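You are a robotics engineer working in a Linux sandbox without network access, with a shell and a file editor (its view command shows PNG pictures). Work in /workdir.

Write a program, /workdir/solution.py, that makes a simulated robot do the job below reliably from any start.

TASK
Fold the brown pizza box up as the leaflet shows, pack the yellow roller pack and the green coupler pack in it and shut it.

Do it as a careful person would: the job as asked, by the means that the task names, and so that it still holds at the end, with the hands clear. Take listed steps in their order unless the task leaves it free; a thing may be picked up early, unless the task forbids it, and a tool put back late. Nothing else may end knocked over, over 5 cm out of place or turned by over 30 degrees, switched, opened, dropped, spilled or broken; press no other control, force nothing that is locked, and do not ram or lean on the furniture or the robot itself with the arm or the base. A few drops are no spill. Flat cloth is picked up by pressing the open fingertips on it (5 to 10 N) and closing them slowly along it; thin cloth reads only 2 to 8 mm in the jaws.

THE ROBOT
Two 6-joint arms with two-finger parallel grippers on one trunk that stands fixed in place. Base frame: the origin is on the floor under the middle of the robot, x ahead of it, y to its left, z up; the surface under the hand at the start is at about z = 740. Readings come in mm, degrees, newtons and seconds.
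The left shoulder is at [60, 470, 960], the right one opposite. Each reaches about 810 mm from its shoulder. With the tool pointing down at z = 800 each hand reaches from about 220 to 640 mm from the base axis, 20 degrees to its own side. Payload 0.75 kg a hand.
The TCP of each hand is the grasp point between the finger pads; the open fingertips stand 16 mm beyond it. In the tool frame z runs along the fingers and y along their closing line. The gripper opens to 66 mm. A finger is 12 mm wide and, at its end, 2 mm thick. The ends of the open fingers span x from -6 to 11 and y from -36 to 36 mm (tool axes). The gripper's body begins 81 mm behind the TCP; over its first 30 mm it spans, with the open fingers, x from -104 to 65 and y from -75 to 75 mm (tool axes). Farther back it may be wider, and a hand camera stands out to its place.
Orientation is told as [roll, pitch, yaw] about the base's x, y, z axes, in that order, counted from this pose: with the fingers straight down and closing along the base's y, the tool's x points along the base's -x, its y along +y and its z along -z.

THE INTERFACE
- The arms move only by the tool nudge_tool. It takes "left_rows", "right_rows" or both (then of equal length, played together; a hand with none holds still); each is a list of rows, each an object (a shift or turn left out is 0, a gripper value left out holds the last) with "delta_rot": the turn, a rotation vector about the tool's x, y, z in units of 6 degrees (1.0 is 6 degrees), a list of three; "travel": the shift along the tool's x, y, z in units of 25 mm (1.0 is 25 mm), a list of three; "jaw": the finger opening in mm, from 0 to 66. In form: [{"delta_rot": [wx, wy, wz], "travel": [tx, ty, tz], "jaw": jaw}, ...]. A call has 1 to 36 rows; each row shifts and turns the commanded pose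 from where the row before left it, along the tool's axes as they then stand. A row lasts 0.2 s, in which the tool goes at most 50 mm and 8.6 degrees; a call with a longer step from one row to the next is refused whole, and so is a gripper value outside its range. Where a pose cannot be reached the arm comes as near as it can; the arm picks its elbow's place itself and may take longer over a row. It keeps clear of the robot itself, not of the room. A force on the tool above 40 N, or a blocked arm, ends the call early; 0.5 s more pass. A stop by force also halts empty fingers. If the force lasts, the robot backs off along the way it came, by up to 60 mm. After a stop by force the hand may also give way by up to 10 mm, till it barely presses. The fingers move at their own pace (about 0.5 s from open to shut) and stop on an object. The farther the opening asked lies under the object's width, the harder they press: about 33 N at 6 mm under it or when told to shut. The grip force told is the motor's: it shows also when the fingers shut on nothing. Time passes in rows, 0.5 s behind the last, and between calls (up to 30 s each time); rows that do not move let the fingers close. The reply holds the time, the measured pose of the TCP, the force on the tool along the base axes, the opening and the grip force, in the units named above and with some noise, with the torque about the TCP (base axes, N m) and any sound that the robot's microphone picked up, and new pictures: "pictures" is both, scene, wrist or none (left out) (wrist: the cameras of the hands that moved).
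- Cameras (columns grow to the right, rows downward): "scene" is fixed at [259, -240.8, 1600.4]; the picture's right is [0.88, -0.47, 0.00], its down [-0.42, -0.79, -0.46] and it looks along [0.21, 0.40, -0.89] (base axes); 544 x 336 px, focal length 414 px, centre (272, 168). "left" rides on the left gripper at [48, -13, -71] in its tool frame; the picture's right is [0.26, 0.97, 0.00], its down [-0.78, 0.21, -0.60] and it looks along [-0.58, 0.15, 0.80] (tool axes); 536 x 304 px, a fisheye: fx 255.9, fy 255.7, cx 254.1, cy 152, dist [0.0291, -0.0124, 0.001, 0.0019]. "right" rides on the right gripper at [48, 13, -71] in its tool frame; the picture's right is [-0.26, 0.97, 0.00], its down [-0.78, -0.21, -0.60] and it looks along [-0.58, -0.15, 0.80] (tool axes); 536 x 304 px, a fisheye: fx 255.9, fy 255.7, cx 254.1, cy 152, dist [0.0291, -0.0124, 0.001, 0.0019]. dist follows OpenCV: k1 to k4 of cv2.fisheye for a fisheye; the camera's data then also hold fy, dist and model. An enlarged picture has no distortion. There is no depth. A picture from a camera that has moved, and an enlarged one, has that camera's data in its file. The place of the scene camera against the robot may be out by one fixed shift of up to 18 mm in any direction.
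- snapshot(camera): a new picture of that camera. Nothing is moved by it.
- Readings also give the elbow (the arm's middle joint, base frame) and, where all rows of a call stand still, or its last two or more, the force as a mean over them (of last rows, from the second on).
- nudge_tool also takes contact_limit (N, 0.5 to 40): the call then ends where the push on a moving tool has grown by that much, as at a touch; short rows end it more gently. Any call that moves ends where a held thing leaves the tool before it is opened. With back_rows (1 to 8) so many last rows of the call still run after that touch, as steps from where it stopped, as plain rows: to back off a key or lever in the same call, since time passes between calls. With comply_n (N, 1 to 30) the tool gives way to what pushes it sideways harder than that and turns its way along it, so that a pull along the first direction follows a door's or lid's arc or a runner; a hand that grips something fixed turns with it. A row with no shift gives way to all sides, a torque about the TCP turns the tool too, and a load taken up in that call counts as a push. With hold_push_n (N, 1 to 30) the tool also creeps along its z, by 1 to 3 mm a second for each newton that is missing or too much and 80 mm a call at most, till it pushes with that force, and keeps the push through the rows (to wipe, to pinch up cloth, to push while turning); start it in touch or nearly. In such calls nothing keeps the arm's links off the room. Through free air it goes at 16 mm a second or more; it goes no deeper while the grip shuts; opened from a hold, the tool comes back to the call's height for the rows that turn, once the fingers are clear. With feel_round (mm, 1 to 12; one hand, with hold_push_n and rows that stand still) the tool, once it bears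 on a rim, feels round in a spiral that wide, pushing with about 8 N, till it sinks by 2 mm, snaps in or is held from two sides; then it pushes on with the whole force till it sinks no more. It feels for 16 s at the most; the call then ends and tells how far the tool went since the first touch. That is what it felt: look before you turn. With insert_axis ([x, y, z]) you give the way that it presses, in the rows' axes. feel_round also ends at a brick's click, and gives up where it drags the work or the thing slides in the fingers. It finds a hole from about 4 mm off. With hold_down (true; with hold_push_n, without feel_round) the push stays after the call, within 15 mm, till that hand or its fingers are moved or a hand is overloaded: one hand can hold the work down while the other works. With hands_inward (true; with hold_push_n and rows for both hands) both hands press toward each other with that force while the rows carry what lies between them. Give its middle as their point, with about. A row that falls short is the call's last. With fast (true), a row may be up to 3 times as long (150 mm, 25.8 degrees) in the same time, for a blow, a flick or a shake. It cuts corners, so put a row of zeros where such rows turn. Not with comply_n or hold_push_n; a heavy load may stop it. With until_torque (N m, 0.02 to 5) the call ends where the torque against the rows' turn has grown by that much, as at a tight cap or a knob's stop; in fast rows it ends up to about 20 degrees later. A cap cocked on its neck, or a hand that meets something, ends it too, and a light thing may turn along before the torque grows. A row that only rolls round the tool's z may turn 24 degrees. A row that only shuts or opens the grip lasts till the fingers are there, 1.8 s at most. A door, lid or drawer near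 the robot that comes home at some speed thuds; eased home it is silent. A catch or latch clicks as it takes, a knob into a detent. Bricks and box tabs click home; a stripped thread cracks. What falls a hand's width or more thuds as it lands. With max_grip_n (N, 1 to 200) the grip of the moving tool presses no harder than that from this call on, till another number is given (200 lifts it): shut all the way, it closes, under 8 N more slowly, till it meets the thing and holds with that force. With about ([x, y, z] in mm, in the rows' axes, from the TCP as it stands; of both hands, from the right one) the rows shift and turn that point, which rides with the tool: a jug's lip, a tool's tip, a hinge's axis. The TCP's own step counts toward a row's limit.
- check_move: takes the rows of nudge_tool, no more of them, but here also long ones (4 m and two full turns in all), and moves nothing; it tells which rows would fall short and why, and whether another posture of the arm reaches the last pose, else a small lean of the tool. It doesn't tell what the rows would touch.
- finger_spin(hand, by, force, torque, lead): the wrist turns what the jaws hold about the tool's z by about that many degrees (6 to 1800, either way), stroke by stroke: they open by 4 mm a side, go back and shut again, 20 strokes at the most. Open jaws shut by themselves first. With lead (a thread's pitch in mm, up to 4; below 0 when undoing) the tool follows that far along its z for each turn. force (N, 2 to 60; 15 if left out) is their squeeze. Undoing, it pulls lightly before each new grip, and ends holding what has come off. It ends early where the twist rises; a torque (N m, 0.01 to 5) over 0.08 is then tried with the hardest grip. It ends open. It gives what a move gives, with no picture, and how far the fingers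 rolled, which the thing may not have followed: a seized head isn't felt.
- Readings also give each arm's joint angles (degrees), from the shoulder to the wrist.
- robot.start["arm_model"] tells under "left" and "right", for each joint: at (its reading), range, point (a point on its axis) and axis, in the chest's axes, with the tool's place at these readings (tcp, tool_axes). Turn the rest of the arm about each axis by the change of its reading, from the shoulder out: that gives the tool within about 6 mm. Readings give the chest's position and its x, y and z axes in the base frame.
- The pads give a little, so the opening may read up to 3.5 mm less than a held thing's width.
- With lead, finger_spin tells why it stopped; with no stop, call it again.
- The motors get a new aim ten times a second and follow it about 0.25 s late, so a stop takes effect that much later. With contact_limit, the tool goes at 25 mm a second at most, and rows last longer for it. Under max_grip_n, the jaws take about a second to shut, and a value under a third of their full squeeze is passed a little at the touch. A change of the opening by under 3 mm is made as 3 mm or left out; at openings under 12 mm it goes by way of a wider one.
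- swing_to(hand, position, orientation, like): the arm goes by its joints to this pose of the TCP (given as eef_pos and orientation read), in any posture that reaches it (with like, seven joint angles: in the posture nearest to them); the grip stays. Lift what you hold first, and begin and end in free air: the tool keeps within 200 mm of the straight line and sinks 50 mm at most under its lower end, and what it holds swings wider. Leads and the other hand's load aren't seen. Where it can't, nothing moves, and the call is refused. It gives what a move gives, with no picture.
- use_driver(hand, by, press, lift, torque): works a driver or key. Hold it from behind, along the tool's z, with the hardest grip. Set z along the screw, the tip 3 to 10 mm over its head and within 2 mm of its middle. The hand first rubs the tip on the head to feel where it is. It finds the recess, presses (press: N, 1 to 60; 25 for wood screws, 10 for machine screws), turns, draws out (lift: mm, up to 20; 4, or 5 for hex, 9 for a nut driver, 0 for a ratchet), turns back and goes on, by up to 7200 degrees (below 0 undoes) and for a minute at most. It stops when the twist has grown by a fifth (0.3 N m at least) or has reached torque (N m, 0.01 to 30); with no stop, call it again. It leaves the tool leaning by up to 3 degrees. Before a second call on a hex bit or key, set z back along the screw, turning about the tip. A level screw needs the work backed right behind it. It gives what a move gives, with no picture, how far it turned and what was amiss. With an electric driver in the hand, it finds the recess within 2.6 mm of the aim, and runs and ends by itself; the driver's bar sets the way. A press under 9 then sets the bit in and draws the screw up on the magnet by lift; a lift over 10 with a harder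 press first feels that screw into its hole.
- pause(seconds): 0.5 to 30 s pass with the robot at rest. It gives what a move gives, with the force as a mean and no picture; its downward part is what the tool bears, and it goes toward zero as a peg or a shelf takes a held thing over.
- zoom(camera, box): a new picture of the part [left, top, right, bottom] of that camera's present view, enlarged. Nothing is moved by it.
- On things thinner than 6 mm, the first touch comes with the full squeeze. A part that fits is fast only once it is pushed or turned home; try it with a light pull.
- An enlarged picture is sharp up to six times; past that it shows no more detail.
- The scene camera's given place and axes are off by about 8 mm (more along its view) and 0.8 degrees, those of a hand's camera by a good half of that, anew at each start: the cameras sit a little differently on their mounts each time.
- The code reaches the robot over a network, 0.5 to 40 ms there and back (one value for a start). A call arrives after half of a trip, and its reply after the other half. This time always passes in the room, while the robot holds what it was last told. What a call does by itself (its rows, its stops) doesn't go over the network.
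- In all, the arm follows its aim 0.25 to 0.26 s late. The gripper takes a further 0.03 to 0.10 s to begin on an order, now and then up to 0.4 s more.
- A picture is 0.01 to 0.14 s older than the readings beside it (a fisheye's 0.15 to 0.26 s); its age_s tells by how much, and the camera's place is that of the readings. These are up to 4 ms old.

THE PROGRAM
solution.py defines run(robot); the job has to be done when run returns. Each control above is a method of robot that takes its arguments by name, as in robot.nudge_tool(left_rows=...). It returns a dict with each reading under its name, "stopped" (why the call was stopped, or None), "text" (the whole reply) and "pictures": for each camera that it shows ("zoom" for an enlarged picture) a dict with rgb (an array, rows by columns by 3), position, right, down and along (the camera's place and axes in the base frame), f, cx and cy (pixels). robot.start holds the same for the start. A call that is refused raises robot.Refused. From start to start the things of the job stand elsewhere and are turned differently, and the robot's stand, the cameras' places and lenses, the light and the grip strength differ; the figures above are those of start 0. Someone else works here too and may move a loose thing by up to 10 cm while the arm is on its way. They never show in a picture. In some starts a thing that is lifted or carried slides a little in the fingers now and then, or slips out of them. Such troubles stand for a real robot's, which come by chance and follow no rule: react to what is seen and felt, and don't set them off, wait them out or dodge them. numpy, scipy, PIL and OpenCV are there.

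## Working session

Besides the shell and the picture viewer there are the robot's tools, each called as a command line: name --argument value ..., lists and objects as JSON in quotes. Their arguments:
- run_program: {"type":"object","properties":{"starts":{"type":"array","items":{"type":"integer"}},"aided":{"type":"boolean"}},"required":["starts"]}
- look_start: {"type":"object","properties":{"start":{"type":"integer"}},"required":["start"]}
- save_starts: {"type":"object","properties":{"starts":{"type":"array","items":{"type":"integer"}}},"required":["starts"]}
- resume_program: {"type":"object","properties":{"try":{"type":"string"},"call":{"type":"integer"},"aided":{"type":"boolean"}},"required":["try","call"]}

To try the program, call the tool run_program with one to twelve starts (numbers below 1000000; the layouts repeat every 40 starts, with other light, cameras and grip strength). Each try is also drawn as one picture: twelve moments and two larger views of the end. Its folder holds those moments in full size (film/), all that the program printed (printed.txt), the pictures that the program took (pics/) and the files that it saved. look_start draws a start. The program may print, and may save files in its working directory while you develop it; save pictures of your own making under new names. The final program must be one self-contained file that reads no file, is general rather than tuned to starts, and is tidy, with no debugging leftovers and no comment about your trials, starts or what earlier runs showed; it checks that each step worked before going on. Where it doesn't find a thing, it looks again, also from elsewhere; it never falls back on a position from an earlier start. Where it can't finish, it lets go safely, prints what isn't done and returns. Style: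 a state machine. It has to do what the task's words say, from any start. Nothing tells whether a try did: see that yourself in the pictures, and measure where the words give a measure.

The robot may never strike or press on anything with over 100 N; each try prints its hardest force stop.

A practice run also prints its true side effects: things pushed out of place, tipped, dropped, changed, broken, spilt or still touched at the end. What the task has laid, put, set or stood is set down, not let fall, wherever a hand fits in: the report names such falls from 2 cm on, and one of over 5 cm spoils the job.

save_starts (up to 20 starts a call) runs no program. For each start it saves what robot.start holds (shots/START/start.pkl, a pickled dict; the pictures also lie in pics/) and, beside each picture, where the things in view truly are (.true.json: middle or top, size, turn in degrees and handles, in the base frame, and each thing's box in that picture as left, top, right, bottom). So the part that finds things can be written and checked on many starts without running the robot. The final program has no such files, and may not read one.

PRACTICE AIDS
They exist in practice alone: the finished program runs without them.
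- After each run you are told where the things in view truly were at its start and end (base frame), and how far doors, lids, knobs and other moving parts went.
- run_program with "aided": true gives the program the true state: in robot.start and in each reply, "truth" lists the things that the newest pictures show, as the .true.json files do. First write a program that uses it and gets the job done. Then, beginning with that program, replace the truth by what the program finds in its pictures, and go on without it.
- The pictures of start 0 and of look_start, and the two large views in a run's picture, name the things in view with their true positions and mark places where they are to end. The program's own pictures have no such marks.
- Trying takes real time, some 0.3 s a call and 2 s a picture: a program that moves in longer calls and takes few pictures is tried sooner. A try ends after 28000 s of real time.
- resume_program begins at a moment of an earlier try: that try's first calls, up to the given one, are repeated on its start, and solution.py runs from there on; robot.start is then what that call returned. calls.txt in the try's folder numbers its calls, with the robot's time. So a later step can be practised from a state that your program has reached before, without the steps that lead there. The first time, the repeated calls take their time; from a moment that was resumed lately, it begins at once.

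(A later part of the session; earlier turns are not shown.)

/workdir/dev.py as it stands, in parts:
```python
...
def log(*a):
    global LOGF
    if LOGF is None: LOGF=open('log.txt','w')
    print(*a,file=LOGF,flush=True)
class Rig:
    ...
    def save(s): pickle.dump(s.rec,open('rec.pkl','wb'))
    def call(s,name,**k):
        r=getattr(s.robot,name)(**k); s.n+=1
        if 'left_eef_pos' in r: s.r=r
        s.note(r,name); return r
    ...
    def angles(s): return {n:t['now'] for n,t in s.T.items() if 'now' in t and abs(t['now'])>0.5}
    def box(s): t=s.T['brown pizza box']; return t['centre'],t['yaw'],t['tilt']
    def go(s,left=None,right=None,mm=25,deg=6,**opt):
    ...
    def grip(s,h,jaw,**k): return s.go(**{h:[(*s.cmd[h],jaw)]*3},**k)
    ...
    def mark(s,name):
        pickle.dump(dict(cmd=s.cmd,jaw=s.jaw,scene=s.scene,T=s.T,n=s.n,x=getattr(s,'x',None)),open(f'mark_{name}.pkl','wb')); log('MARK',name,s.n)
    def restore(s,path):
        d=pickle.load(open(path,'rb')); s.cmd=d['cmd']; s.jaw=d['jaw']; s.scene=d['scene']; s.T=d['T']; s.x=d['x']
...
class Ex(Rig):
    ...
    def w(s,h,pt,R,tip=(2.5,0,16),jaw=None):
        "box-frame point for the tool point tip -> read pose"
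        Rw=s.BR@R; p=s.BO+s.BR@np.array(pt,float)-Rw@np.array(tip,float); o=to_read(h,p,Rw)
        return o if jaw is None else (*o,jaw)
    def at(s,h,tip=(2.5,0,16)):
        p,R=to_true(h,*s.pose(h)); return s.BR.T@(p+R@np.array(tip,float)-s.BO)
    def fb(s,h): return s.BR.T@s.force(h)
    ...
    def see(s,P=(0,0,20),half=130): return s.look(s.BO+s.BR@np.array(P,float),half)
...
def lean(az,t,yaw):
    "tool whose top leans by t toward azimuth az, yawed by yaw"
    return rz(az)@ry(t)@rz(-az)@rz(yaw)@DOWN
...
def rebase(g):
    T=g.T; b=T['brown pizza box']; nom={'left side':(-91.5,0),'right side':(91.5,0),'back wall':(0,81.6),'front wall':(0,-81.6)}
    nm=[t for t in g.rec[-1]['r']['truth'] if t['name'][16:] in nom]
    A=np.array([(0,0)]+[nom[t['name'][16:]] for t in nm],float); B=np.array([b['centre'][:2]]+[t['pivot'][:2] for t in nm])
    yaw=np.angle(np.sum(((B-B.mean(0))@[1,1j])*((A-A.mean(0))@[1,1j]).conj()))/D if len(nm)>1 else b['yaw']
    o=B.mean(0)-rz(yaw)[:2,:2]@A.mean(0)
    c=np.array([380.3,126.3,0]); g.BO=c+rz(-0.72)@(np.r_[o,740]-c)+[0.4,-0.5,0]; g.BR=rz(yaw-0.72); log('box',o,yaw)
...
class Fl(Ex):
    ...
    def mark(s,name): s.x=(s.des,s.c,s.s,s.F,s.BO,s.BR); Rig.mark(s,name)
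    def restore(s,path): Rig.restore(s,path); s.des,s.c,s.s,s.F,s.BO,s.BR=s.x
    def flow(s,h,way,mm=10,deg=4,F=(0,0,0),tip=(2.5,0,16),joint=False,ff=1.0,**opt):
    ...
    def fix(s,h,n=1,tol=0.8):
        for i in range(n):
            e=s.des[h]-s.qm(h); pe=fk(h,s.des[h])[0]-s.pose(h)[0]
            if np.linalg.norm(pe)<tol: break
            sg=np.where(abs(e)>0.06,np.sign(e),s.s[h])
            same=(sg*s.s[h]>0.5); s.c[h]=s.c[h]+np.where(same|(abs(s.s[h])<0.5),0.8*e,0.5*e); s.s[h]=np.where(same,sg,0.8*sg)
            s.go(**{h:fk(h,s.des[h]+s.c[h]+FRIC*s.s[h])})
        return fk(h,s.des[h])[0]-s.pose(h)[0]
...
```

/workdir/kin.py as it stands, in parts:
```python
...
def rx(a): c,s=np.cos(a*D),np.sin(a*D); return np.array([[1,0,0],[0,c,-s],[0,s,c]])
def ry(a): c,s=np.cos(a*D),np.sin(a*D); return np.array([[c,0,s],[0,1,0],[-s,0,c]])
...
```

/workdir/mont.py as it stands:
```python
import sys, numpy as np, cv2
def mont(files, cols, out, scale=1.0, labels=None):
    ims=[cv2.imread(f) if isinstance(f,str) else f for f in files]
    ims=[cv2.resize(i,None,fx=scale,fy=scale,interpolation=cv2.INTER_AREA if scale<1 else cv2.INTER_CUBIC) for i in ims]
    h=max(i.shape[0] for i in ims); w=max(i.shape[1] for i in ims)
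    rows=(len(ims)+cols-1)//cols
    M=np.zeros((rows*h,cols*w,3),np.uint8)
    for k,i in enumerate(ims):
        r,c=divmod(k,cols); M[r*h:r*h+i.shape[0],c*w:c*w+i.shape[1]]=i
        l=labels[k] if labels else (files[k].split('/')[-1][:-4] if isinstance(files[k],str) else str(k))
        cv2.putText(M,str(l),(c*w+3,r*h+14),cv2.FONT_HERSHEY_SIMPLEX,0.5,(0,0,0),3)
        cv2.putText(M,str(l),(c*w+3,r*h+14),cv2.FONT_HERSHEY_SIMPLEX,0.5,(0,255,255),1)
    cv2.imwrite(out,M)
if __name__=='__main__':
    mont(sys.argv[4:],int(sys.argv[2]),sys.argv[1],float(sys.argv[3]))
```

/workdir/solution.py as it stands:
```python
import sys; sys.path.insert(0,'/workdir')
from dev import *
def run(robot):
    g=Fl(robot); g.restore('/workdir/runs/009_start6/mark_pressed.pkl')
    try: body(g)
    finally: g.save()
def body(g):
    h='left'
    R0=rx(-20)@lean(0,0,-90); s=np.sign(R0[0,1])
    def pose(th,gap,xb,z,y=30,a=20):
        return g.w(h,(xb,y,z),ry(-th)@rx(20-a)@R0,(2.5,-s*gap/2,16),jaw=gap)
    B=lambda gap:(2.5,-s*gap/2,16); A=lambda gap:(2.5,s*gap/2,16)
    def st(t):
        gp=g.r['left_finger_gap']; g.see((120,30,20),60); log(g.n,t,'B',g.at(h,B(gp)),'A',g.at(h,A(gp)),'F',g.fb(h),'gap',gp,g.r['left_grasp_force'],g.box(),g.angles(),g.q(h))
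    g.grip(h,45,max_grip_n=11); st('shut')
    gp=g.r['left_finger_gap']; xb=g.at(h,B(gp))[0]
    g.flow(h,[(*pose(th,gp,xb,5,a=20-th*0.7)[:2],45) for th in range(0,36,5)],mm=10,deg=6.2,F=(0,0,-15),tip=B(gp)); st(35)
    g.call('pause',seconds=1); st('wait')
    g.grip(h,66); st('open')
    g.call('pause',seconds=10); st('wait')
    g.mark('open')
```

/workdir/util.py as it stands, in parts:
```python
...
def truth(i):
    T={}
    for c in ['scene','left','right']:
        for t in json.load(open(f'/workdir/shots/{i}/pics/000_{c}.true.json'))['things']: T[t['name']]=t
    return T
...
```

View /workdir/view/a.png

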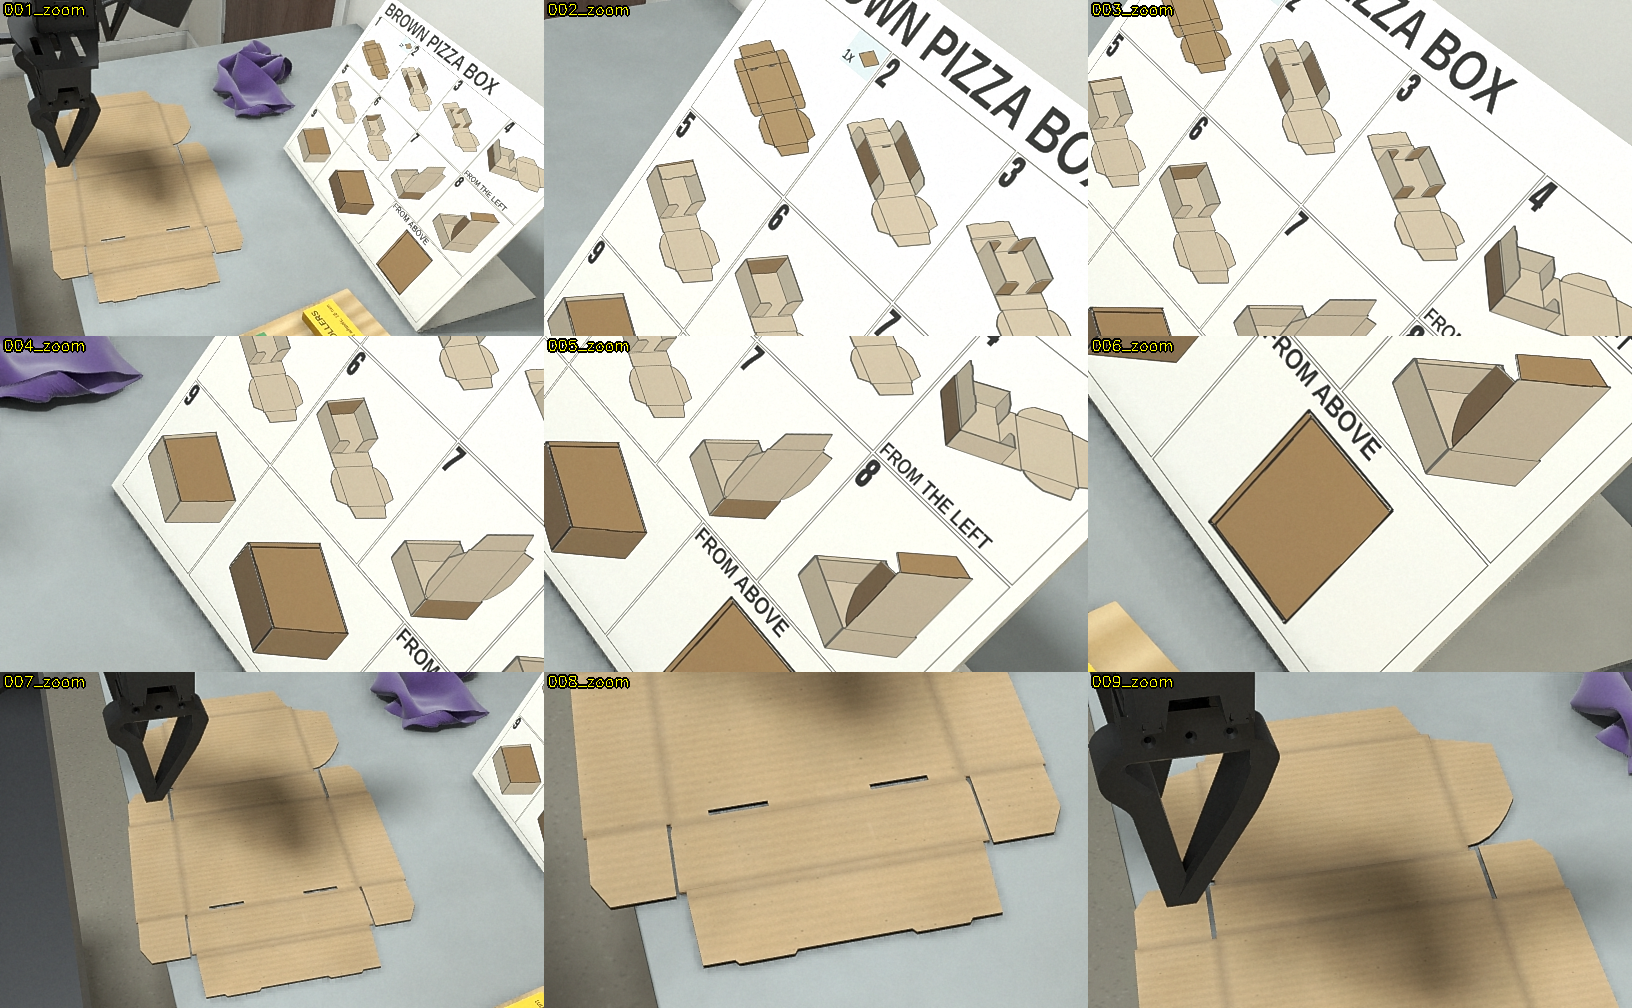

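View /workdir/view/b.png

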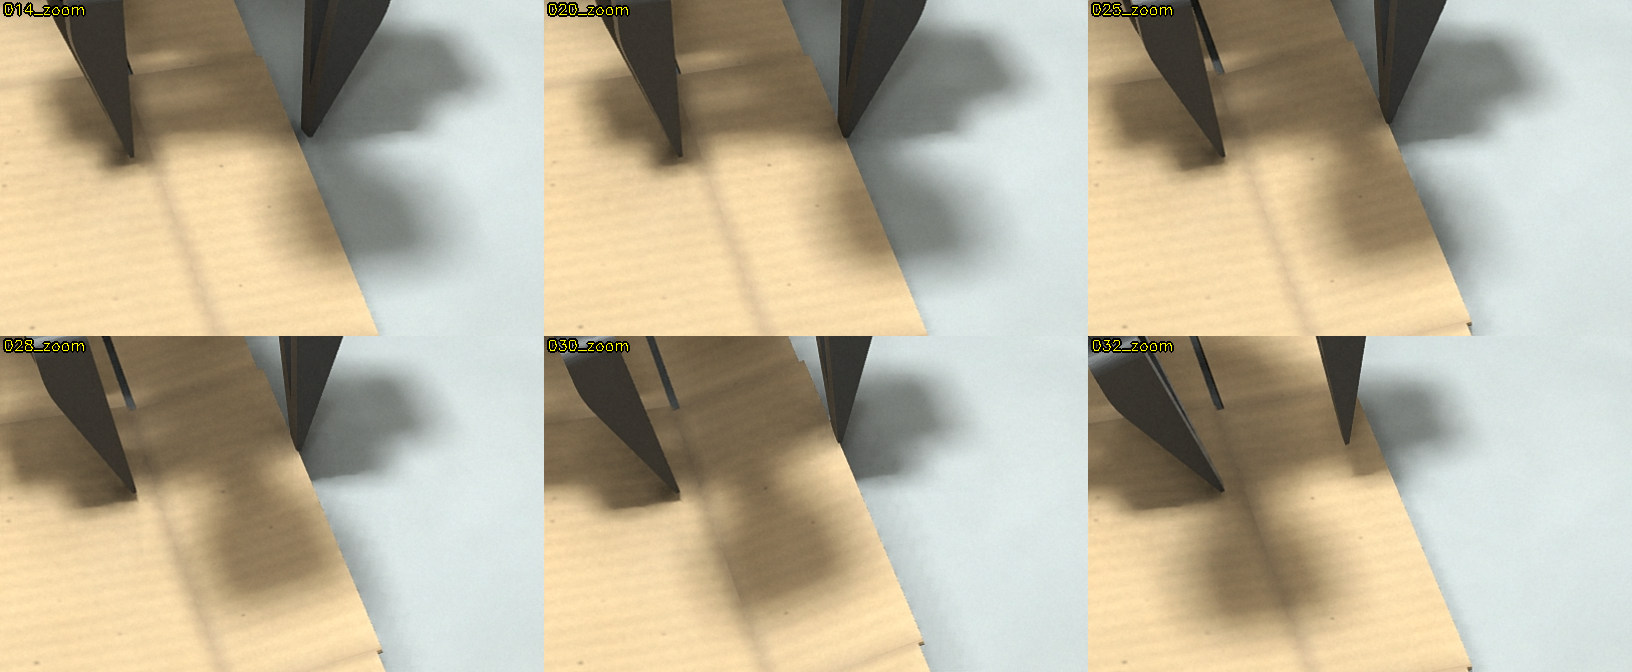

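```bash
cd /workdir; cut -c1-250 runs/010_start6/log.txt; cat runs/009_start6/solution.py; python3 - <<'E'
from util import *
import numpy as np
for i in range(40):
    T=truth(i); b=T.get('brown pizza box'); 
    o=[i,b['centre'][:2],b['yaw']]
    c=np.array(b['centre'][:2]); a=np.radians(b['yaw']); R=np.array([[np.cos(a),-np.sin(a)],[np.sin(a),np.cos(a)]])
    for n,t in T.items():
        if 'pizza box' in n and 'leaflet' not in n or 'goal' in n: continue
        if any(k in n for k in('board','leaflet','cloth','yellow')):
            p=t.get('centre') or t.get('top')
            o.append((n.split()[-1][:5],[int(v) for v in p[:2]],int(t.get('yaw',0))))
    print(*o)
E
```

```text
2 shut B [86.3 30.9  4.4] A [146.6  30.3   2.3] F [ 3.9 -2.2 15.7] gap 60.3 10.0 ([382.0, 126.0, 741.0], -5.0, 0) {} [ 29.6  50.3  71.5  22.3  55.7 -78.8]
4 35 B [88.4 31.9  4.2] A [126.2  33.1  29.6] F [ 3.6 -0.8 11.2] gap 45.6 0.1 ([381.0, 127.0, 741.0], -5.0, 0) {} [ 46.8  41.1  93.7 -53.2  33.7  -3.1]
6 wait B [88.5 31.9  4.2] A [126.   32.9  29.5] F [ 3.6 -1.5 12.5] gap 45.3 0.1 ([381.0, 127.0, 741.0], -5.0, 0) {} [ 46.8  41.1  93.8 -53.5  33.8  -3. ]
8 open B [86.  31.9  4.5] A [139.3  33.3  41.3] F [0.6 1.7 3.2] gap 64.8 0.1 ([379.0, 127.0, 741.0], -5.0, 0) {} [ 46.5  40.7  93.3 -53.6  33.9  -3.5]
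10 wait B [85.8 31.9  4.5] A [139.3  33.3  41.4] F [1.3 0.1 4.2] gap 65.0 0.0 ([379.0, 127.0, 741.0], -5.0, 0) {} [ 46.5  40.7  93.3 -53.5  33.9  -3.6]
MARK open 10
import sys; sys.path.insert(0,'/workdir')
from dev import *
def run(robot):
    g=Fl(robot); g.scene=robot.start['pictures']['scene']
    try: body(g)
    finally: g.save()
def body(g):
    g.anchor(); h='left'
    g.flow('right',(np.array([300,-430,950.]),DOWN),mm=40,joint=True)
    R0=rx(-20)@lean(0,0,-90); s=np.sign(R0[0,1])
    def pose(th,gap,xb,z,y=30):
        return g.w(h,(xb,y,z),ry(-th)@R0,(2.5,-s*gap/2,16),jaw=gap)
    B=lambda gap:(2.5,-s*gap/2,16); A=lambda gap:(2.5,s*gap/2,16)
    def st(t):
        gp=g.r['left_finger_gap']; g.see((120,30,20),60); log(g.n,t,'B',g.at(h,B(gp)),'A',g.at(h,A(gp)),'F',g.fb(h),'gap',gp,g.r['left_grasp_force'],g.box(),g.angles())
    g.flow(h,pose(-2.6,66,84,60),mm=40,deg=8,joint=True); g.flow(h,pose(-2.6,66,84,14)); log(g.fix(h,0),g.fix(h,1),g.fix(h,1)); st('above')
    g.flow(h,pose(-2.6,66,84,5),mm=3,F=(0,0,-5)); st('down')
    g.flow(h,pose(-2.6,66,84,5),mm=3,F=(0,0,-15),tip=B(33)); st('press'); g.eye()
    g.mark('pressed')
    g.grip(h,52,max_grip_n=7); st('shut')
    g.grip(h,52); st('shut'); g.eye()
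    gp=g.r['left_finger_gap']; xb=g.at(h,B(gp))[0]
    for th in (1,4,8,12,18,24,30,38):
        g.flow(h,[(*pose(th,gp,xb,5)[:2],45)],mm=3,deg=1.5,F=(0,0,-13),tip=B(gp)); st(th)
    g.eye(); g.mark('lifted')
    g.grip(h,66); st('open')
    g.flow(h,pose(38,66,xb,70)); st('away')
    g.call('pause',seconds=10); st('wait')
0 [465.0, 232.0] 10.0 ('pack', [537, -91], 76) ('board', [484, -78], 76)
1 [364.0, 103.0] 28.0 ('pack', [415, -206], 90) ('board', [360, -206], 90)
2 [352.0, 41.0] 34.0 ('pack', [337, -273], -87) ('board', [392, -270], -87)
3 [411.0, 91.0] 18.0 ('pack', [291, -223], -97) ('board', [345, -230], -97)
4 [381.0, 75.0] -17.0 ('pack', [384, -288], -78) ('board', [438, -277], -78)
5 [459.0, 211.0] -2.0 ('pack', [334, -112], -86) ('board', [389, -109], -86)
6 [380.0, 126.0] -5.0 ('pack', [556, -203], 99)
7 [351.0, 43.0] 4.0 ('pack', [298, -282], -107) ('board', [350, -298], -107)
8 [350.0, 140.0] 10.0 ('pack', [349, -165], -82) ('board', [403, -158], -82)
9 [339.0, 105.0] 18.0 ('pack', [308, -193], -106) ('board', [360, -208], -106) ('leafl', [623, -41], -86)
10 [393.0, 93.0] -14.0 ('pack', [382, -277], -85) ('board', [436, -272], -85)
11 [333.0, 76.0] 7.0 ('pack', [467, -277], 65) ('board', [417, -254], 65)
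12 [462.0, -4.0] -2.0 ('pack', [428, -255], -96) ('board', [483, -261], -96)
13 [352.0, 67.0] 20.0 ('pack', [361, -277], -87) ('board', [416, -274], -87)
14 [393.0, 133.0] 35.0 ('pack', [335, -184], -66) ('board', [385, -161], -66)
15 [318.0, 13.0] 17.0 ('pack', [309, -328], -95) ('board', [363, -332], -95)
16 [275.0, 159.0] -33.0 ('pack', [414, -170], 92) ('board', [359, -172], 92)
17 [370.0, 78.0] 19.0 ('pack', [376, -218], -86) ('board', [431, -215], -86)
18 [297.0, 87.0] -2.0 ('pack', [294, -245], -94) ('board', [349, -249], -94) ('leafl', [624, -91], -86)
19 [384.0, 115.0] -14.0 ('pack', [385, -304], 19) ('board', [367, -251], 19)
20 [401.0, 136.0] 9.0 ('pack', [390, -226], -91) ('board', [445, -227], -91)
21 [371.0, 132.0] 8.0 ('pack', [429, -164], 92) ('board', [374, -165], 92)
22 [437.0, 95.0] -1.0 ('pack', [302, -224], -89) ('board', [357, -222], -89) ('leafl', [709, -28], -96)
23 [394.0, 51.0] -2.0 ('pack', [329, -218], -88) ('board', [384, -216], -88)
24 [392.0, 154.0] 5.0 ('pack', [388, -183], -115) ('board', [438, -207], -115)
25 [315.0, 102.0] 0.0 ('pack', [313, -278], 0) ('leafl', [580, 38], -104) ('board', [313, -223], 0)
26 [434.0, 105.0] 7.0 ('pack', [459, -195], 91) ('board', [404, -196], 91)
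27 [348.0, 159.0] -3.0 ('pack', [298, -178], -77) ('board', [351, -166], -77)
28 [364.0, 70.0] -17.0 ('pack', [334, -247], -94) ('board', [389, -251], -94)
29 [358.0, 205.0] -13.0 ('pack', [314, -142], -113) ('board', [364, -164], -113) ('cloth', [602, 462], 0)
30 [354.0, 106.0] 0.0 ('pack', [464, -158], 89) ('board', [409, -157], 89)
31 [364.0, 147.0] -19.0 ('pack', [323, -171], -76) ('board', [377, -158], -76)
32 [416.0, 113.0] 10.0 ('pack', [380, -188], -103) ('board', [434, -201], -103)
33 [460.0, 126.0] 3.0 ('pack', [367, -291], 5) ('board', [362, -236], 5)
34 [411.0, 91.0] 10.0 ('pack', [309, -282], -89) ('board', [364, -281], -89)
35 [379.0, 77.0] 29.0 ('pack', [331, -234], -172) ('board', [338, -288], -172)
36 [352.0, 66.0] -12.0 ('pack', [347, -352], 16) ('board', [332, -299], 16) ('leafl', [652, 4], -83)
37 [416.0, 156.0] 22.0 ('pack', [334, -109], -90) ('board', [389, -110], -90)
38 [425.0, 118.0] -9.0 ('pack', [393, -262], -88) ('board', [448, -260], -88)
39 [287.0, 74.0] 24.0 ('pack', [307, -245], -77) ('board', [361, -233], -77)
```

```bash
cd /workdir; cat > solution.py <<'E'
import sys; sys.path.insert(0,'/workdir')
from dev import *
def run(robot):
    g=Fl(robot); g.restore('/workdir/runs/009_start6/mark_pressed.pkl')
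    try: body(g)
    finally: g.save()
def body(g):
    h='left'
    R0=rx(-20)@lean(0,0,-90); s=np.sign(R0[0,1])
    def pose(th,gap,xb,z,y=30,jaw=None):
        return g.w(h,(xb,y,z),ry(-th)@R0,(2.5,-s*gap/2,16),jaw=gap if jaw is None else jaw)
    B=lambda gap:(2.5,-s*gap/2,16); A=lambda gap:(2.5,s*gap/2,16)
    G=lambda: g.r['left_finger_gap']
    def st(t):
        gp=G(); g.see((120,30,20),60); log(g.n,t,'B',g.at(h,B(gp)),'A',g.at(h,A(gp)),'F',g.fb(h),'gap',gp,g.r['left_grasp_force'],g.box()[:2],g.angles())
    for cyc,ths in enumerate([(6,12,14,16,18,20),(8,14,20,26,32,38),(10,20,30,40)]):
        if cyc:
            g.flow(h,pose(-2.6,66,84,14),mm=6,deg=4); g.fix(h); st('above')
            g.flow(h,pose(-2.6,66,84,5),mm=3,F=(0,0,-5))
            g.flow(h,pose(-2.6,66,84,5),mm=3,F=(0,0,-15),tip=B(33)); st('press')
        g.grip(h,30,max_grip_n=9); st('shut')
        gp=G(); xb=g.at(h,B(gp))[0]
        for th in ths:
            g.flow(h,pose(th,gp,xb,5,jaw=30),mm=3,deg=1.5,F=(0,0,-13),tip=B(gp)); st(th)
            if G()<gp-8 and cyc==0: break
        g.flow(h,pose(th,66,84,9),mm=3,deg=1.5); st('open')
        g.mark(f'c{cyc}')
E
```

```text
(no output)
```

resume_program --try "009_start6" --call 13 --aided true

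```text
start 6: the program ran to its end; ended at 71 s after 50 calls; force stops 0; side effects: none; picture: runs/011_start6/film.png
truly, at the start (base frame, mm): brown pizza box middle [380.0, 126.0, 741.0], turned -5.0 degrees; yellow roller pack middle [556.0, -203.0, 757.0], turned 99.0 degrees; brown pizza box inside top [381.0, 128.0, 743.0], turned -5.0 degrees; green coupler pack middle [447.0, -221.0, 757.0], turned 99.0 degrees; brown pizza box back wall middle [390.0, 234.0, 741.0], turned to -0.0 degrees (shut 90.0, open 0.0); brown pizza box left back ear middle [272.0, 244.0, 741.0], turned to 0.0 degrees (shut 90.0, open 0.0); brown pizza box left side middle [263.0, 136.0, 741.0], turned to -0.0 degrees (shut 90.0, open 0.0); brown pizza box right back ear middle [507.0, 224.0, 741.0], turned to 0.0 degrees (shut 90.0, open 0.0); brown pizza box right side middle [498.0, 117.0, 741.0], turned to 0.0 degrees (shut 90.0, open 0.0); brown pizza box lid middle [398.0, 337.0, 741.0], turned to 0.0 degrees (shut 90.0, open 0.0); brown pizza box front wall middle [371.0, 19.0, 741.0], turned to -0.0 degrees (shut 90.0, open 0.0); brown pizza box left lid wing middle [291.0, 349.0, 741.0], turned to 0.0 degrees (shut 90.0, open 0.0); brown pizza box left front ear middle [254.0, 29.0, 741.0], turned to -0.0 degrees (shut 90.0, open 0.0); brown pizza box right lid wing middle [506.0, 331.0, 741.0], turned to 0.0 degrees (shut 90.0, open 0.0); brown pizza box wall top middle [369.0, -11.0, 741.0], turned to -0.0 degrees (shut 90.0, open 0.0); brown pizza box right front ear middle [489.0, 9.0, 741.0], turned to -0.0 degrees (shut 90.0, open 0.0)
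truly, at the end (base frame, mm): brown pizza box middle [371.0, 141.0, 742.0], turned -6.0 degrees; yellow roller pack middle [556.0, -203.0, 757.0], turned 99.0 degrees; brown pizza box inside top [371.0, 143.0, 743.0], turned -6.0 degrees; green coupler pack middle [447.0, -221.0, 757.0], turned 99.0 degrees; brown pizza box right side middle [486.0, 129.0, 752.0], turned to 22.7 degrees (shut 90.0, open 0.0); brown pizza box right back ear middle [498.0, 236.0, 752.0], turned to 0.0 degrees (shut 90.0, open 0.0); brown pizza box back wall middle [383.0, 249.0, 742.0], turned to -0.0 degrees (shut 90.0, open 0.0); brown pizza box right front ear middle [475.0, 22.0, 752.0], turned to 0.0 degrees (shut 90.0, open 0.0); brown pizza box front wall middle [359.0, 34.0, 742.0], turned to 0.0 degrees (shut 90.0, open 0.0); brown pizza box right lid wing middle [501.0, 343.0, 742.0], turned to 0.0 degrees (shut 90.0, open 0.0); brown pizza box wall top middle [356.0, 4.0, 742.0], turned to -0.0 degrees (shut 90.0, open 0.0); brown pizza box lid middle [394.0, 351.0, 741.0], turned to 0.0 degrees (shut 90.0, open 0.0); brown pizza box inner wall middle [353.0, -25.0, 742.0], turned to -0.0 degrees (shut 90.0, open 0.0); brown pizza box left side middle [253.0, 154.0, 742.0], turned to 0.0 degrees (shut 90.0, open 0.0); brown pizza box left back ear middle [265.0, 261.0, 742.0], turned to 0.0 degrees (shut 90.0, open 0.0); brown pizza box left front ear middle [242.0, 47.0, 742.0], turned to 0.0 degrees (shut 90.0, open 0.0)
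truly, parts that move: brown pizza box back wall turns from 90 (shut) to 0 (open) degrees: -0 at the start, -0 to -0 on the way, -0 at the end; brown pizza box left back ear turns from 90 (shut) to 0 (open) degrees: 0 at the start, 0 to 0 on the way, 0 at the end; brown pizza box left side turns from 90 (shut) to 0 (open) degrees: -0 at the start, -0 to -0 on the way, 0 at the end; brown pizza box right back ear turns from 90 (shut) to 0 (open) degrees: 0 at the start, 0 to 0 on the way, 0 at the end; brown pizza box right side turns from 90 (shut) to 0 (open) degrees: 0 at the start, 0 to 52 on the way, 22.7 at the end; brown pizza box lid turns from 90 (shut) to 0 (open) degrees: 0 at the start, 0 to 0 on the way, 0 at the end; brown pizza box front wall turns from 90 (shut) to 0 (open) degrees: -0 at the start, -0 to 0.1 on the way, 0 at the end; brown pizza box left lid wing turns from 90 (shut) to 0 (open) degrees: 0 at the start, 0 to 0 on the way, 0 at the end
```

```bash
cd /workdir; cut -c1-200 $(ls -d runs/* | tail -1)/log.txt
```

```text
2 shut B [85.9 30.8  4.6] A [146.3  30.2   2.5] F [ 3.9 -2.5 15.8] gap 60.5 7.6 ([382.0, 126.0, 741.0], -5.0) {}
4 6 B [85.4 30.9  4.9] A [145.   30.4  11.6] F [10.7 -5.3  8. ] gap 60.0 7.5 ([382.0, 126.0, 741.0], -5.0) {'right side': 10.0}
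6 12 B [85.5 31.   5. ] A [143.7  30.5  17.3] F [10.2 -4.9  8.1] gap 59.5 7.3 ([382.0, 126.0, 741.0], -5.0) {'right side': 16.6}
8 14 B [92.7 31.4  5.3] A [122.4  30.2  12.6] F [ 1.7 -1.3  5.7] gap 30.6 0.6 ([386.0, 126.0, 741.0], -4.0) {'right side': 2.7}
10 open B [85.8 30.6 10.7] A [149.7  30.2  26.8] F [-0.7  0.8 -3.9] gap 65.9 0.0 ([377.0, 128.0, 742.0], -4.0) {'right side': 2.7}
MARK c0 10
13 above B [84.1 29.2 15. ] A [149.9  29.1  12.2] F [-11.3   4.3   3.5] gap 65.9 0.1 ([377.0, 128.0, 742.0], -4.0) {'right side': 2.7}
16 press B [84.4 31.   4.6] A [149.9  30.8   2.1] F [ 3.1 -2.1 16.3] gap 65.6 0.1 ([377.0, 128.0, 741.0], -4.0) {'right side': 2.7}
18 shut B [87.  30.8  4.5] A [143.4  30.3   2.2] F [-4.8  0.2 16. ] gap 56.5 7.8 ([380.0, 128.0, 741.0], -4.0) {'right side': 2.7}
20 8 B [86.6 31.   4.6] A [142.   30.5  12.6] F [ 8.8 -4.3  9.2] gap 56.0 7.6 ([380.0, 128.0, 741.0], -4.0) {'right side': 14.3}
22 14 B [86.2 30.7  5.1] A [140.1  30.3  18.3] F [11.7 -5.   6.5] gap 55.5 7.3 ([380.0, 128.0, 741.0], -4.0) {'right side': 20.4}
24 20 B [88.5 31.8  5.5] A [136.2  31.4  22.5] F [10.1 -4.3  5.4] gap 50.6 6.4 ([377.0, 129.0, 741.0], -4.0) {'right side': 23.6}
26 26 B [88.7 32.   5.9] A [133.   31.7  26.8] F [ 9.4 -3.7  7.3] gap 49.0 8.2 ([376.0, 129.0, 741.0], -4.0) {'right side': 28.5}
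28 32 B [88.2 31.7  5.9] A [130.1  31.4  31.2] F [ 0.   2.6 11.9] gap 49.0 7.8 ([376.0, 129.0, 741.0], -4.0) {'right side': 34.4}
  ! 29 ['left hand out of reach, approached as far as the arm can: row 6 (row 6: joint 6 at its end (1 is at the shoulder); short by 4.0 mm and 2.0 degrees)']
30 38 B [88.7 31.1  5.6] A [129.3  30.6  33. ] F [-1.3 -0.6  8.3] gap 49.0 7.5 ([377.0, 129.0, 741.0], -4.0) {'right side': 36.8}
32 open B [97.6 32.5 14.2] A [150.8  32.4  53.2] F [ 1.1 -1.9 -2.8] gap 65.9 0.0 ([378.0, 129.0, 742.0], -4.0) {'right side': 14.1}
MARK c1 32
35 above B [86.2 30.3 10.6] A [151.9  30.4   5.2] F [15.2 -6.2 -5.8] gap 65.9 0.1 ([378.0, 129.0, 742.0], -4.0) {'right side': 14.1}
38 press B [86.5 33.   5.9] A [151.4  31.4   2.1] F [ 4.2 -1.9 14.9] gap 65.1 0.0 ([378.0, 129.0, 742.0], -4.0) {'right side': 14.1}
40 shut B [95.8 33.4  5. ] A [145.   32.3   2.4] F [-1.4 -1.  12.2] gap 49.3 7.3 ([383.0, 130.0, 741.0], -5.0) {'right side': 14.0}
42 10 B [94.1 34.5  5.1] A [142.2  33.7  12. ] F [10.6 -5.3  5.5] gap 48.6 7.8 ([382.0, 130.0, 741.0], -4.0) {'right side': 25.4}
44 20 B [92.  35.9  5.9] A [137.7  35.3  20.1] F [10.6 -4.9  5.7] gap 47.8 7.4 ([380.0, 131.0, 741.0], -4.0) {'right side': 34.8}
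46 30 B [90.4 36.7  6.2] A [132.7  36.   27.7] F [ 8.7 -4.2  6.1] gap 47.5 8.1 ([379.0, 132.0, 741.0], -4.0) {'right side': 44.4}
48 40 B [83.8 46.3  4.8] A [122.6  44.2  31.2] F [ 5.4 -0.1 17.8] gap 47.0 7.1 ([373.0, 142.0, 741.0], -6.0) {'right side': 52.0}
50 open B [66.3 41.5  3.2] A [121.4  38.8  39.1] F [ 7.5 -4.5 -7.3] gap 65.8 0.1 ([371.0, 141.0, 742.0], -6.0) {'right side': 22.7}
MARK c2 50
```

```bash
cd /workdir; cat > solution.py <<'E'
import sys; sys.path.insert(0,'/workdir')
from dev import *
def run(robot):
    g=Fl(robot); g.restore('/workdir/runs/011_start6/mark_c2.pkl')
    try: body(g)
    finally: g.save()
def body(g):
    h='left'
    R0=rx(-20)@lean(0,0,-90); s=np.sign(R0[0,1])
    A=(2.5,s*33,16)
    def tipA(x,z,y=40): return g.w(h,(x,y,z),R0,A,jaw=66)
    def st(t):
        g.see((80,0,20),90); log(g.n,t,'A',g.at(h,A),'F',g.fb(h),g.box(),g.angles())
    g.flow(h,(g.pose(h)[0]+[10,0,50],g.pose(h)[1])); g.flow(h,tipA(150,70),joint=True); g.see((0,0,0),200); rebase(g)
    Rr=lean(-115,38,-115+180)
    hold=lambda z: g.w('right',(-25,-35,z),Rr,jaw=66)
    g.flow('right',hold(90),mm=40,deg=6,joint=True); g.flow('right',hold(14)); g.fix('right'); g.flow('right',hold(4),mm=3,F=(0,0,-18)); log('hold',g.at('right'),g.fb('right'))
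    def P(th):
        c,sn=np.cos(th*D),np.sin(th*D)
        if th<=90: return tipA(91.5+53.4*c+1.5*sn,1.5+53.4*sn-14)
        return tipA(91.5+40*c+1.5*sn,1.5+40*sn-1.5*c)
    g.flow(h,tipA(152,8)); g.fix(h); st('down'); g.mark('ready')
    lo=25
    for hi in (70,90,110,130,150,168):
        g.flow(h,[P(t) for t in range(lo,hi+1,5)],mm=6); st(hi)
        lo=max(25,int(0.5*hi-20))
        g.flow(h,[P(t) for t in range(hi,lo-1,-5)],mm=8); st('free')
    g.call('pause',seconds=20); st('wait'); g.mark('end')
E
```

```text
(no output)
```

resume_program --try "011_start6" --call 63 --aided true

```text
start 6: the program ran to its end; ended at 155 s after 36 calls; force stops 0; side effects: spares box is still touched; picture: runs/012_start6/film.png
truly, at the start (base frame, mm): brown pizza box middle [380.0, 126.0, 741.0], turned -5.0 degrees; yellow roller pack middle [556.0, -203.0, 757.0], turned 99.0 degrees; brown pizza box inside top [381.0, 128.0, 743.0], turned -5.0 degrees; green coupler pack middle [447.0, -221.0, 757.0], turned 99.0 degrees; brown pizza box back wall middle [390.0, 234.0, 741.0], turned to -0.0 degrees (shut 90.0, open 0.0); brown pizza box left back ear middle [272.0, 244.0, 741.0], turned to 0.0 degrees (shut 90.0, open 0.0); brown pizza box left side middle [263.0, 136.0, 741.0], turned to -0.0 degrees (shut 90.0, open 0.0); brown pizza box right back ear middle [507.0, 224.0, 741.0], turned to 0.0 degrees (shut 90.0, open 0.0); brown pizza box right side middle [498.0, 117.0, 741.0], turned to 0.0 degrees (shut 90.0, open 0.0); brown pizza box lid middle [398.0, 337.0, 741.0], turned to 0.0 degrees (shut 90.0, open 0.0); brown pizza box front wall middle [371.0, 19.0, 741.0], turned to -0.0 degrees (shut 90.0, open 0.0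); brown pizza box left lid wing middle [291.0, 349.0, 741.0], turned to 0.0 degrees (shut 90.0, open 0.0); brown pizza box left front ear middle [254.0, 29.0, 741.0], turned to -0.0 degrees (shut 90.0, open 0.0); brown pizza box right lid wing middle [506.0, 331.0, 741.0], turned to 0.0 degrees (shut 90.0, open 0.0); brown pizza box wall top middle [369.0, -11.0, 741.0], turned to -0.0 degrees (shut 90.0, open 0.0); brown pizza box right front ear middle [489.0, 9.0, 741.0], turned to -0.0 degrees (shut 90.0, open 0.0)
truly, at the end (base frame, mm): brown pizza box middle [371.0, 142.0, 741.0], turned -6.0 degrees; yellow roller pack middle [556.0, -203.0, 757.0], turned 99.0 degrees; brown pizza box inside top [371.0, 143.0, 743.0], turned -6.0 degrees; green coupler pack middle [447.0, -221.0, 757.0], turned 99.0 degrees; brown pizza box right side middle [467.0, 131.0, 768.0], turned to 78.3 degrees (shut 90.0, open 0.0); brown pizza box right back ear middle [480.0, 238.0, 767.0], turned to -2.5 degrees (shut 90.0, open 0.0); brown pizza box front wall middle [359.0, 34.0, 742.0], turned to 0.0 degrees (shut 90.0, open 0.0); brown pizza box wall top middle [356.0, 4.0, 742.0], turned to -0.0 degrees (shut 90.0, open 0.0); brown pizza box left side middle [253.0, 155.0, 742.0], turned to 0.0 degrees (shut 90.0, open 0.0); brown pizza box left front ear middle [242.0, 48.0, 742.0], turned to 0.0 degrees (shut 90.0, open 0.0); brown pizza box back wall middle [383.0, 249.0, 741.0], turned to 0.0 degrees (shut 90.0, open 0.0); brown pizza box inner wall middle [353.0, -25.0, 742.0], turned to -0.0 degrees (shut 90.0, open 0.0); brown pizza box right front ear middle [457.0, 24.0, 767.0], turned to -2.5 degrees (shut 90.0, open 0.0); brown pizza box left back ear middle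 [265.0, 262.0, 742.0], turned to 0.0 degrees (shut 90.0, open 0.0); brown pizza box right lid wing middle [501.0, 343.0, 742.0], turned to 0.0 degrees (shut 90.0, open 0.0); brown pizza box lid middle [394.0, 352.0, 741.0], turned to -0.0 degrees (shut 90.0, open 0.0)
truly, parts that move: brown pizza box back wall turns from 90 (shut) to 0 (open) degrees: -0 at the start, -0 to -0 on the way, 0 at the end; brown pizza box left back ear turns from 90 (shut) to 0 (open) degrees: 0 at the start, 0 to 0 on the way, 0 at the end; brown pizza box left side turns from 90 (shut) to 0 (open) degrees: -0 at the start, -0 to -0 on the way, 0 at the end; brown pizza box right back ear turns from 90 (shut) to 0 (open) degrees: 0 at the start, -13.1 to 0 on the way, -2.5 at the end; brown pizza box right side turns from 90 (shut) to 0 (open) degrees: 0 at the start, 0 to 141.4 on the way, 78.3 at the end; brown pizza box lid turns from 90 (shut) to 0 (open) degrees: 0 at the start, 0 to 0 on the way, -0 at the end; brown pizza box front wall turns from 90 (shut) to 0 (open) degrees: -0 at the start, -0 to 0.1 on the way, 0 at the end; brown pizza box left lid wing turns from 90 (shut) to 0 (open) degrees: 0 at the start, 0 to 0 on the way, 0 at the end
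```

```bash
cd /workdir; tail -3 runs/011_start6/calls.txt; cut -c1-200 $(ls -d runs/* | tail -1)/log.txt
```

```text
61 69.3 s zoom
62 70.7 s nudge_tool
63 70.7 s zoom
box [371.  141.2] -6.128221762472519
hold [-26.4 -38.6   7.2] [-2.5 -8.9 29.2]
10 down A [152.1  42.6   3.8] F [11.6 -2.9 -1. ] ([371.0, 140.0, 741.0], -6.0, 0) {'right side': 22.7}
MARK ready 10
12 70 A [113.3  43.8  33.7] F [14.  -5.4 -5.9] ([371.0, 140.0, 741.0], -6.0, 0) {'right side': 65.7}
14 free A [139.   43.5   7.8] F [-9.5  3.4  3.2] ([371.0, 140.0, 741.0], -6.0, 0) {'right side': 31.0}
16 90 A [94.4 44.7 39.9] F [13.9 -5.2 -7.4] ([371.0, 141.0, 741.0], -6.0, 0) {'right side': 88.2}
18 free A [138.8  43.4   8.6] F [-9.5  2.9  4.2] ([371.0, 141.0, 741.0], -6.0, 0) {'right side': 43.0}
20 110 A [83.7 47.2 41.1] F [13.9 -4.7 -6. ] ([371.0, 141.0, 741.0], -6.0, 0) {'right side': 103.4}
22 free A [135.5  43.1  17.3] F [-9.5  4.3  2.2] ([371.0, 141.0, 741.0], -6.0, 0) {'right side': 51.7}
24 130 A [71.6 47.7 38.1] F [13.5 -5.9 -3.6] ([371.0, 141.0, 741.0], -6.0, 0) {'right side': 121.3}
26 free A [129.4  43.6  23.7] F [-10.4   2.8   2.2] ([371.0, 141.0, 741.0], -6.0, 0) {'right side': 61.5}
28 150 A [62.8 47.2 31.5] F [ 7.7 -2.6  7.7] ([371.0, 141.0, 741.0], -6.0, 0) {'right back ear': -4.1, 'right side': 137.0, 'right front ear': -4.2}
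30 free A [122.1  43.5  30.3] F [-9.4  4.   2.6] ([371.0, 141.0, 741.0], -6.0, 0) {'right back ear': -1.2, 'right side': 71.6, 'right front ear': -1.2}
32 168 A [61.4 46.8 28.7] F [ 5.3 -2.  12.7] ([371.0, 141.0, 741.0], -6.0, 0) {'right back ear': -13.1, 'right side': 141.4, 'right front ear': -13.1}
34 free A [112.3  43.7  35.9] F [-9.   2.6  1.8] ([371.0, 141.0, 741.0], -6.0, 0) {'right back ear': -2.5, 'right side': 78.3, 'right front ear': -2.5}
36 wait A [114.   43.7  35.5] F [-3.3  1.2  1.9] ([371.0, 142.0, 741.0], -6.0, 0) {'right back ear': -2.5, 'right side': 78.3, 'right front ear': -2.5}
MARK end 36
```

```bash
cd /workdir; tail -1 runs/012_start6/calls.txt; cat > solution.py <<'E'
import sys; sys.path.insert(0,'/workdir')
from dev import *
def run(robot):
    g=Fl(robot); g.restore('/workdir/runs/012_start6/mark_end.pkl')
    try: body(g)
    finally: g.save()
def body(g):
    h='left'
    R0=rx(-20)@lean(0,0,-90); s=np.sign(R0[0,1])
    A=(2.5,s*33,16)
    def tipA(x,z,y=40): return g.w(h,(x,y,z),R0,A,jaw=66)
    def st(t):
        g.see((80,0,20),90); log(g.n,t,'A',g.at(h,A),'F',g.fb(h),g.box(),g.angles())
    def P(th):
        c,sn=np.cos(th*D),np.sin(th*D)
        if th<=90: return tipA(91.5+53.4*c+1.5*sn,1.5+53.4*sn-14)
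        return tipA(91.5+42*c+1.5*sn,1.5+42*sn-1.5*c)
    for hi,f,wait in ((135,0,20),(168,0,0),(168,0,20),(168,8,0),(168,16,0)):
        g.flow(h,[P(t) for t in range(70,hi+1,5)],mm=8)
        if f: g.flow(h,P(hi),F=(0,0,-f),tip=A)
        st((hi,f))
        if wait: g.call('pause',seconds=wait); st('wait')
        g.flow(h,[P(t) for t in range(hi,60,-5)],mm=8); st('free')
E
```

```text
99 155.0 s zoom
```

resume_program --try "012_start6" --call 99 --aided true

```text
start 6: the program ran to its end; ended at 242 s after 26 calls; force stops 0; side effects: spares box is still touched; picture: runs/013_start6/film.png
truly, at the start (base frame, mm): brown pizza box middle [380.0, 126.0, 741.0], turned -5.0 degrees; yellow roller pack middle [556.0, -203.0, 757.0], turned 99.0 degrees; brown pizza box inside top [381.0, 128.0, 743.0], turned -5.0 degrees; green coupler pack middle [447.0, -221.0, 757.0], turned 99.0 degrees; brown pizza box back wall middle [390.0, 234.0, 741.0], turned to -0.0 degrees (shut 90.0, open 0.0); brown pizza box left back ear middle [272.0, 244.0, 741.0], turned to 0.0 degrees (shut 90.0, open 0.0); brown pizza box left side middle [263.0, 136.0, 741.0], turned to -0.0 degrees (shut 90.0, open 0.0); brown pizza box right back ear middle [507.0, 224.0, 741.0], turned to 0.0 degrees (shut 90.0, open 0.0); brown pizza box right side middle [498.0, 117.0, 741.0], turned to 0.0 degrees (shut 90.0, open 0.0); brown pizza box lid middle [398.0, 337.0, 741.0], turned to 0.0 degrees (shut 90.0, open 0.0); brown pizza box front wall middle [371.0, 19.0, 741.0], turned to -0.0 degrees (shut 90.0, open 0.0); brown pizza box left lid wing middle [291.0, 349.0, 741.0], turned to 0.0 degrees (shut 90.0, open 0.0); brown pizza box left front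 ear middle [254.0, 29.0, 741.0], turned to -0.0 degrees (shut 90.0, open 0.0); brown pizza box right lid wing middle [506.0, 331.0, 741.0], turned to 0.0 degrees (shut 90.0, open 0.0); brown pizza box wall top middle [369.0, -11.0, 741.0], turned to -0.0 degrees (shut 90.0, open 0.0); brown pizza box right front ear middle [489.0, 9.0, 741.0], turned to -0.0 degrees (shut 90.0, open 0.0)
truly, at the end (base frame, mm): brown pizza box middle [371.0, 142.0, 741.0], turned -6.0 degrees; yellow roller pack middle [556.0, -203.0, 757.0], turned 99.0 degrees; brown pizza box inside top [371.0, 144.0, 743.0], turned -6.0 degrees; green coupler pack middle [447.0, -221.0, 757.0], turned 99.0 degrees; brown pizza box right side middle [462.0, 133.0, 768.0], turned to 89.7 degrees (shut 90.0, open 0.0); brown pizza box right back ear middle [488.0, 234.0, 768.0], turned to -30.8 degrees (shut 90.0, open 0.0); brown pizza box front wall middle [359.0, 35.0, 742.0], turned to 0.0 degrees (shut 90.0, open 0.0); brown pizza box wall top middle [356.0, 5.0, 742.0], turned to -0.0 degrees (shut 90.0, open 0.0); brown pizza box left side middle [253.0, 155.0, 742.0], turned to 0.0 degrees (shut 90.0, open 0.0); brown pizza box left front ear middle [242.0, 48.0, 742.0], turned to 0.0 degrees (shut 90.0, open 0.0); brown pizza box back wall middle [382.0, 250.0, 742.0], turned to 0.0 degrees (shut 90.0, open 0.0); brown pizza box inner wall middle [353.0, -24.0, 742.0], turned to -0.0 degrees (shut 90.0, open 0.0); brown pizza box right front ear middle [466.0, 28.0, 768.0], turned to -30.8 degrees (shut 90.0, open 0.0); brown pizza box right lid wing middle [501.0, 344.0, 742.0], turned to 0.0 degrees (shut 90.0, open 0.0); brown pizza box left back ear middle [265.0, 262.0, 742.0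], turned to 0.0 degrees (shut 90.0, open 0.0); brown pizza box lid middle [394.0, 352.0, 742.0], turned to -0.0 degrees (shut 90.0, open 0.0)
truly, parts that move: brown pizza box back wall turns from 90 (shut) to 0 (open) degrees: -0 at the start, -0 to -0 on the way, 0 at the end; brown pizza box left back ear turns from 90 (shut) to 0 (open) degrees: 0 at the start, 0 to 0 on the way, 0 at the end; brown pizza box left side turns from 90 (shut) to 0 (open) degrees: -0 at the start, -0 to -0 on the way, 0 at the end; brown pizza box right back ear turns from 90 (shut) to 0 (open) degrees: 0 at the start, -43.5 to 0 on the way, -30.8 at the end; brown pizza box right side turns from 90 (shut) to 0 (open) degrees: 0 at the start, 0 to 151.7 on the way, 89.7 at the end; brown pizza box lid turns from 90 (shut) to 0 (open) degrees: 0 at the start, 0 to 0 on the way, -0 at the end; brown pizza box front wall turns from 90 (shut) to 0 (open) degrees: -0 at the start, -0 to -0 on the way, 0 at the end; brown pizza box left lid wing turns from 90 (shut) to 0 (open) degrees: 0 at the start, 0 to 0 on the way, 0 at the end
```

```bash
cd /workdir; cut -c1-200 $(ls -d runs/* | tail -1)/log.txt
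```

```text
2 (135, 0) A [64.8 47.8 36.6] F [ 9.8 -4.4 -1.8] ([371.0, 142.0, 741.0], -6.0, 0) {'right back ear': -2.5, 'right side': 130.8, 'right front ear': -2.5}
4 wait A [64.2 48.3 37.7] F [ 5.3 -0.5 -2. ] ([371.0, 142.0, 741.0], -6.0, 0) {'right back ear': -2.4, 'right side': 130.4, 'right front ear': -2.5}
6 free A [114.2  43.7  34.9] F [-9.5  3.4  3. ] ([371.0, 142.0, 741.0], -6.0, 0) {'right back ear': -2.4, 'right side': 78.3, 'right front ear': -2.5}
8 (168, 0) A [58.7 47.2 29.4] F [ 6.5 -0.8 14.4] ([371.0, 142.0, 741.0], -6.0, 0) {'right back ear': -17.4, 'right side': 143.1, 'right front ear': -17.4}
10 free A [116.3  43.9  33.6] F [-9.7  3.8  2.3] ([371.0, 142.0, 741.0], -6.0, 0) {'right back ear': -5.8, 'right side': 81.4, 'right front ear': -5.8}
12 (168, 0) A [58.8 48.1 28.5] F [ 6.1 -0.7 14.1] ([371.0, 142.0, 741.0], -6.0, 0) {'right back ear': -19.7, 'right side': 144.0, 'right front ear': -19.7}
14 wait A [57.2 48.4 26.8] F [ 2.   0.5 11.2] ([371.0, 142.0, 741.0], -6.0, 0) {'right back ear': -27.9, 'right side': 146.8, 'right front ear': -27.9}
16 free A [116.1  44.3  34.8] F [-9.4  3.1  2.9] ([371.0, 142.0, 741.0], -6.0, 0) {'right back ear': -13.5, 'right side': 87.6, 'right front ear': -13.5}
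19 (168, 8) A [56.5 48.  25.4] F [ 6.5 -2.1 17.8] ([371.0, 142.0, 741.0], -6.0, 0) {'right back ear': -35.0, 'right side': 149.1, 'right front ear': -35.0}
21 free A [116.7  43.2  33.5] F [-8.5  3.   2. ] ([371.0, 142.0, 741.0], -6.0, 0) {'right back ear': -17.1, 'right side': 88.2, 'right front ear': -17.1}
24 (168, 16) A [55.1 47.9 24.1] F [10.7 -3.9 21. ] ([371.0, 142.0, 741.0], -6.0, 0) {'right back ear': -43.5, 'right side': 151.7, 'right front ear': -43.5}
26 free A [116.8  45.6  33.9] F [-9.6  3.4  1.5] ([371.0, 142.0, 741.0], -6.0, 0) {'right back ear': -30.8, 'right side': 89.7, 'right front ear': -30.8}
```

```bash
cd /workdir; cat > solution.py <<'E'
import sys; sys.path.insert(0,'/workdir')
from dev import *
def run(robot):
    g=Fl(robot); g.restore('/workdir/runs/012_start6/mark_ready.pkl')
    try: body(g)
    finally: g.save()
def body(g):
    h='left'
    R0=rx(-20)@lean(0,0,-90); s=np.sign(R0[0,1])
    A=(2.5,s*33,16)
    def tipA(x,z,y=40,gap=66): return g.w(h,(x,y,z),R0,(2.5,s*gap/2,16),jaw=gap)
    def st(t):
        g.see((80,0,20),90); log(g.n,t,'A',g.at(h,(2.5,s*g.r['left_finger_gap']/2,16)),'F',g.fb(h),g.r['left_finger_gap'],g.box(),g.angles())
    def P(th):
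        c,sn=np.cos(th*D),np.sin(th*D)
        if th<=90: return tipA(91.5+53.4*c+1.5*sn,1.5+53.4*sn-14)
        return tipA(91.5+42*c+1.5*sn,1.5+42*sn-1.5*c)
    for hi,wait in ((90,0),(90,5),(90,30)):
        g.flow(h,[P(t) for t in range(25,hi+1,5)],mm=8)
        st(hi)
        if wait: g.call('pause',seconds=wait); st('wait')
        g.flow(h,[P(t) for t in range(hi,24,-5)],mm=8); st('free')
    for z,f in ((30,0),(8,0),(5,25)):
        g.flow(h,[P(t) for t in range(25,91,5)],mm=8)
        g.flow(h,tipA(93,z+2)); g.flow(h,tipA(93,z,gap=12),mm=3); g.go(left=[(*g.cmd[h],0)]*4,max_grip_n=200); st('grip')
        if f: g.flow(h,tipA(91.5,z,gap=0),F=(0,0,-f)); st('press')
        g.flow(h,tipA(93,z+2),mm=3); g.flow(h,P(90))
        g.flow(h,[P(t) for t in range(90,24,-5)],mm=8); st('free')
E
```

```text
(no output)
```

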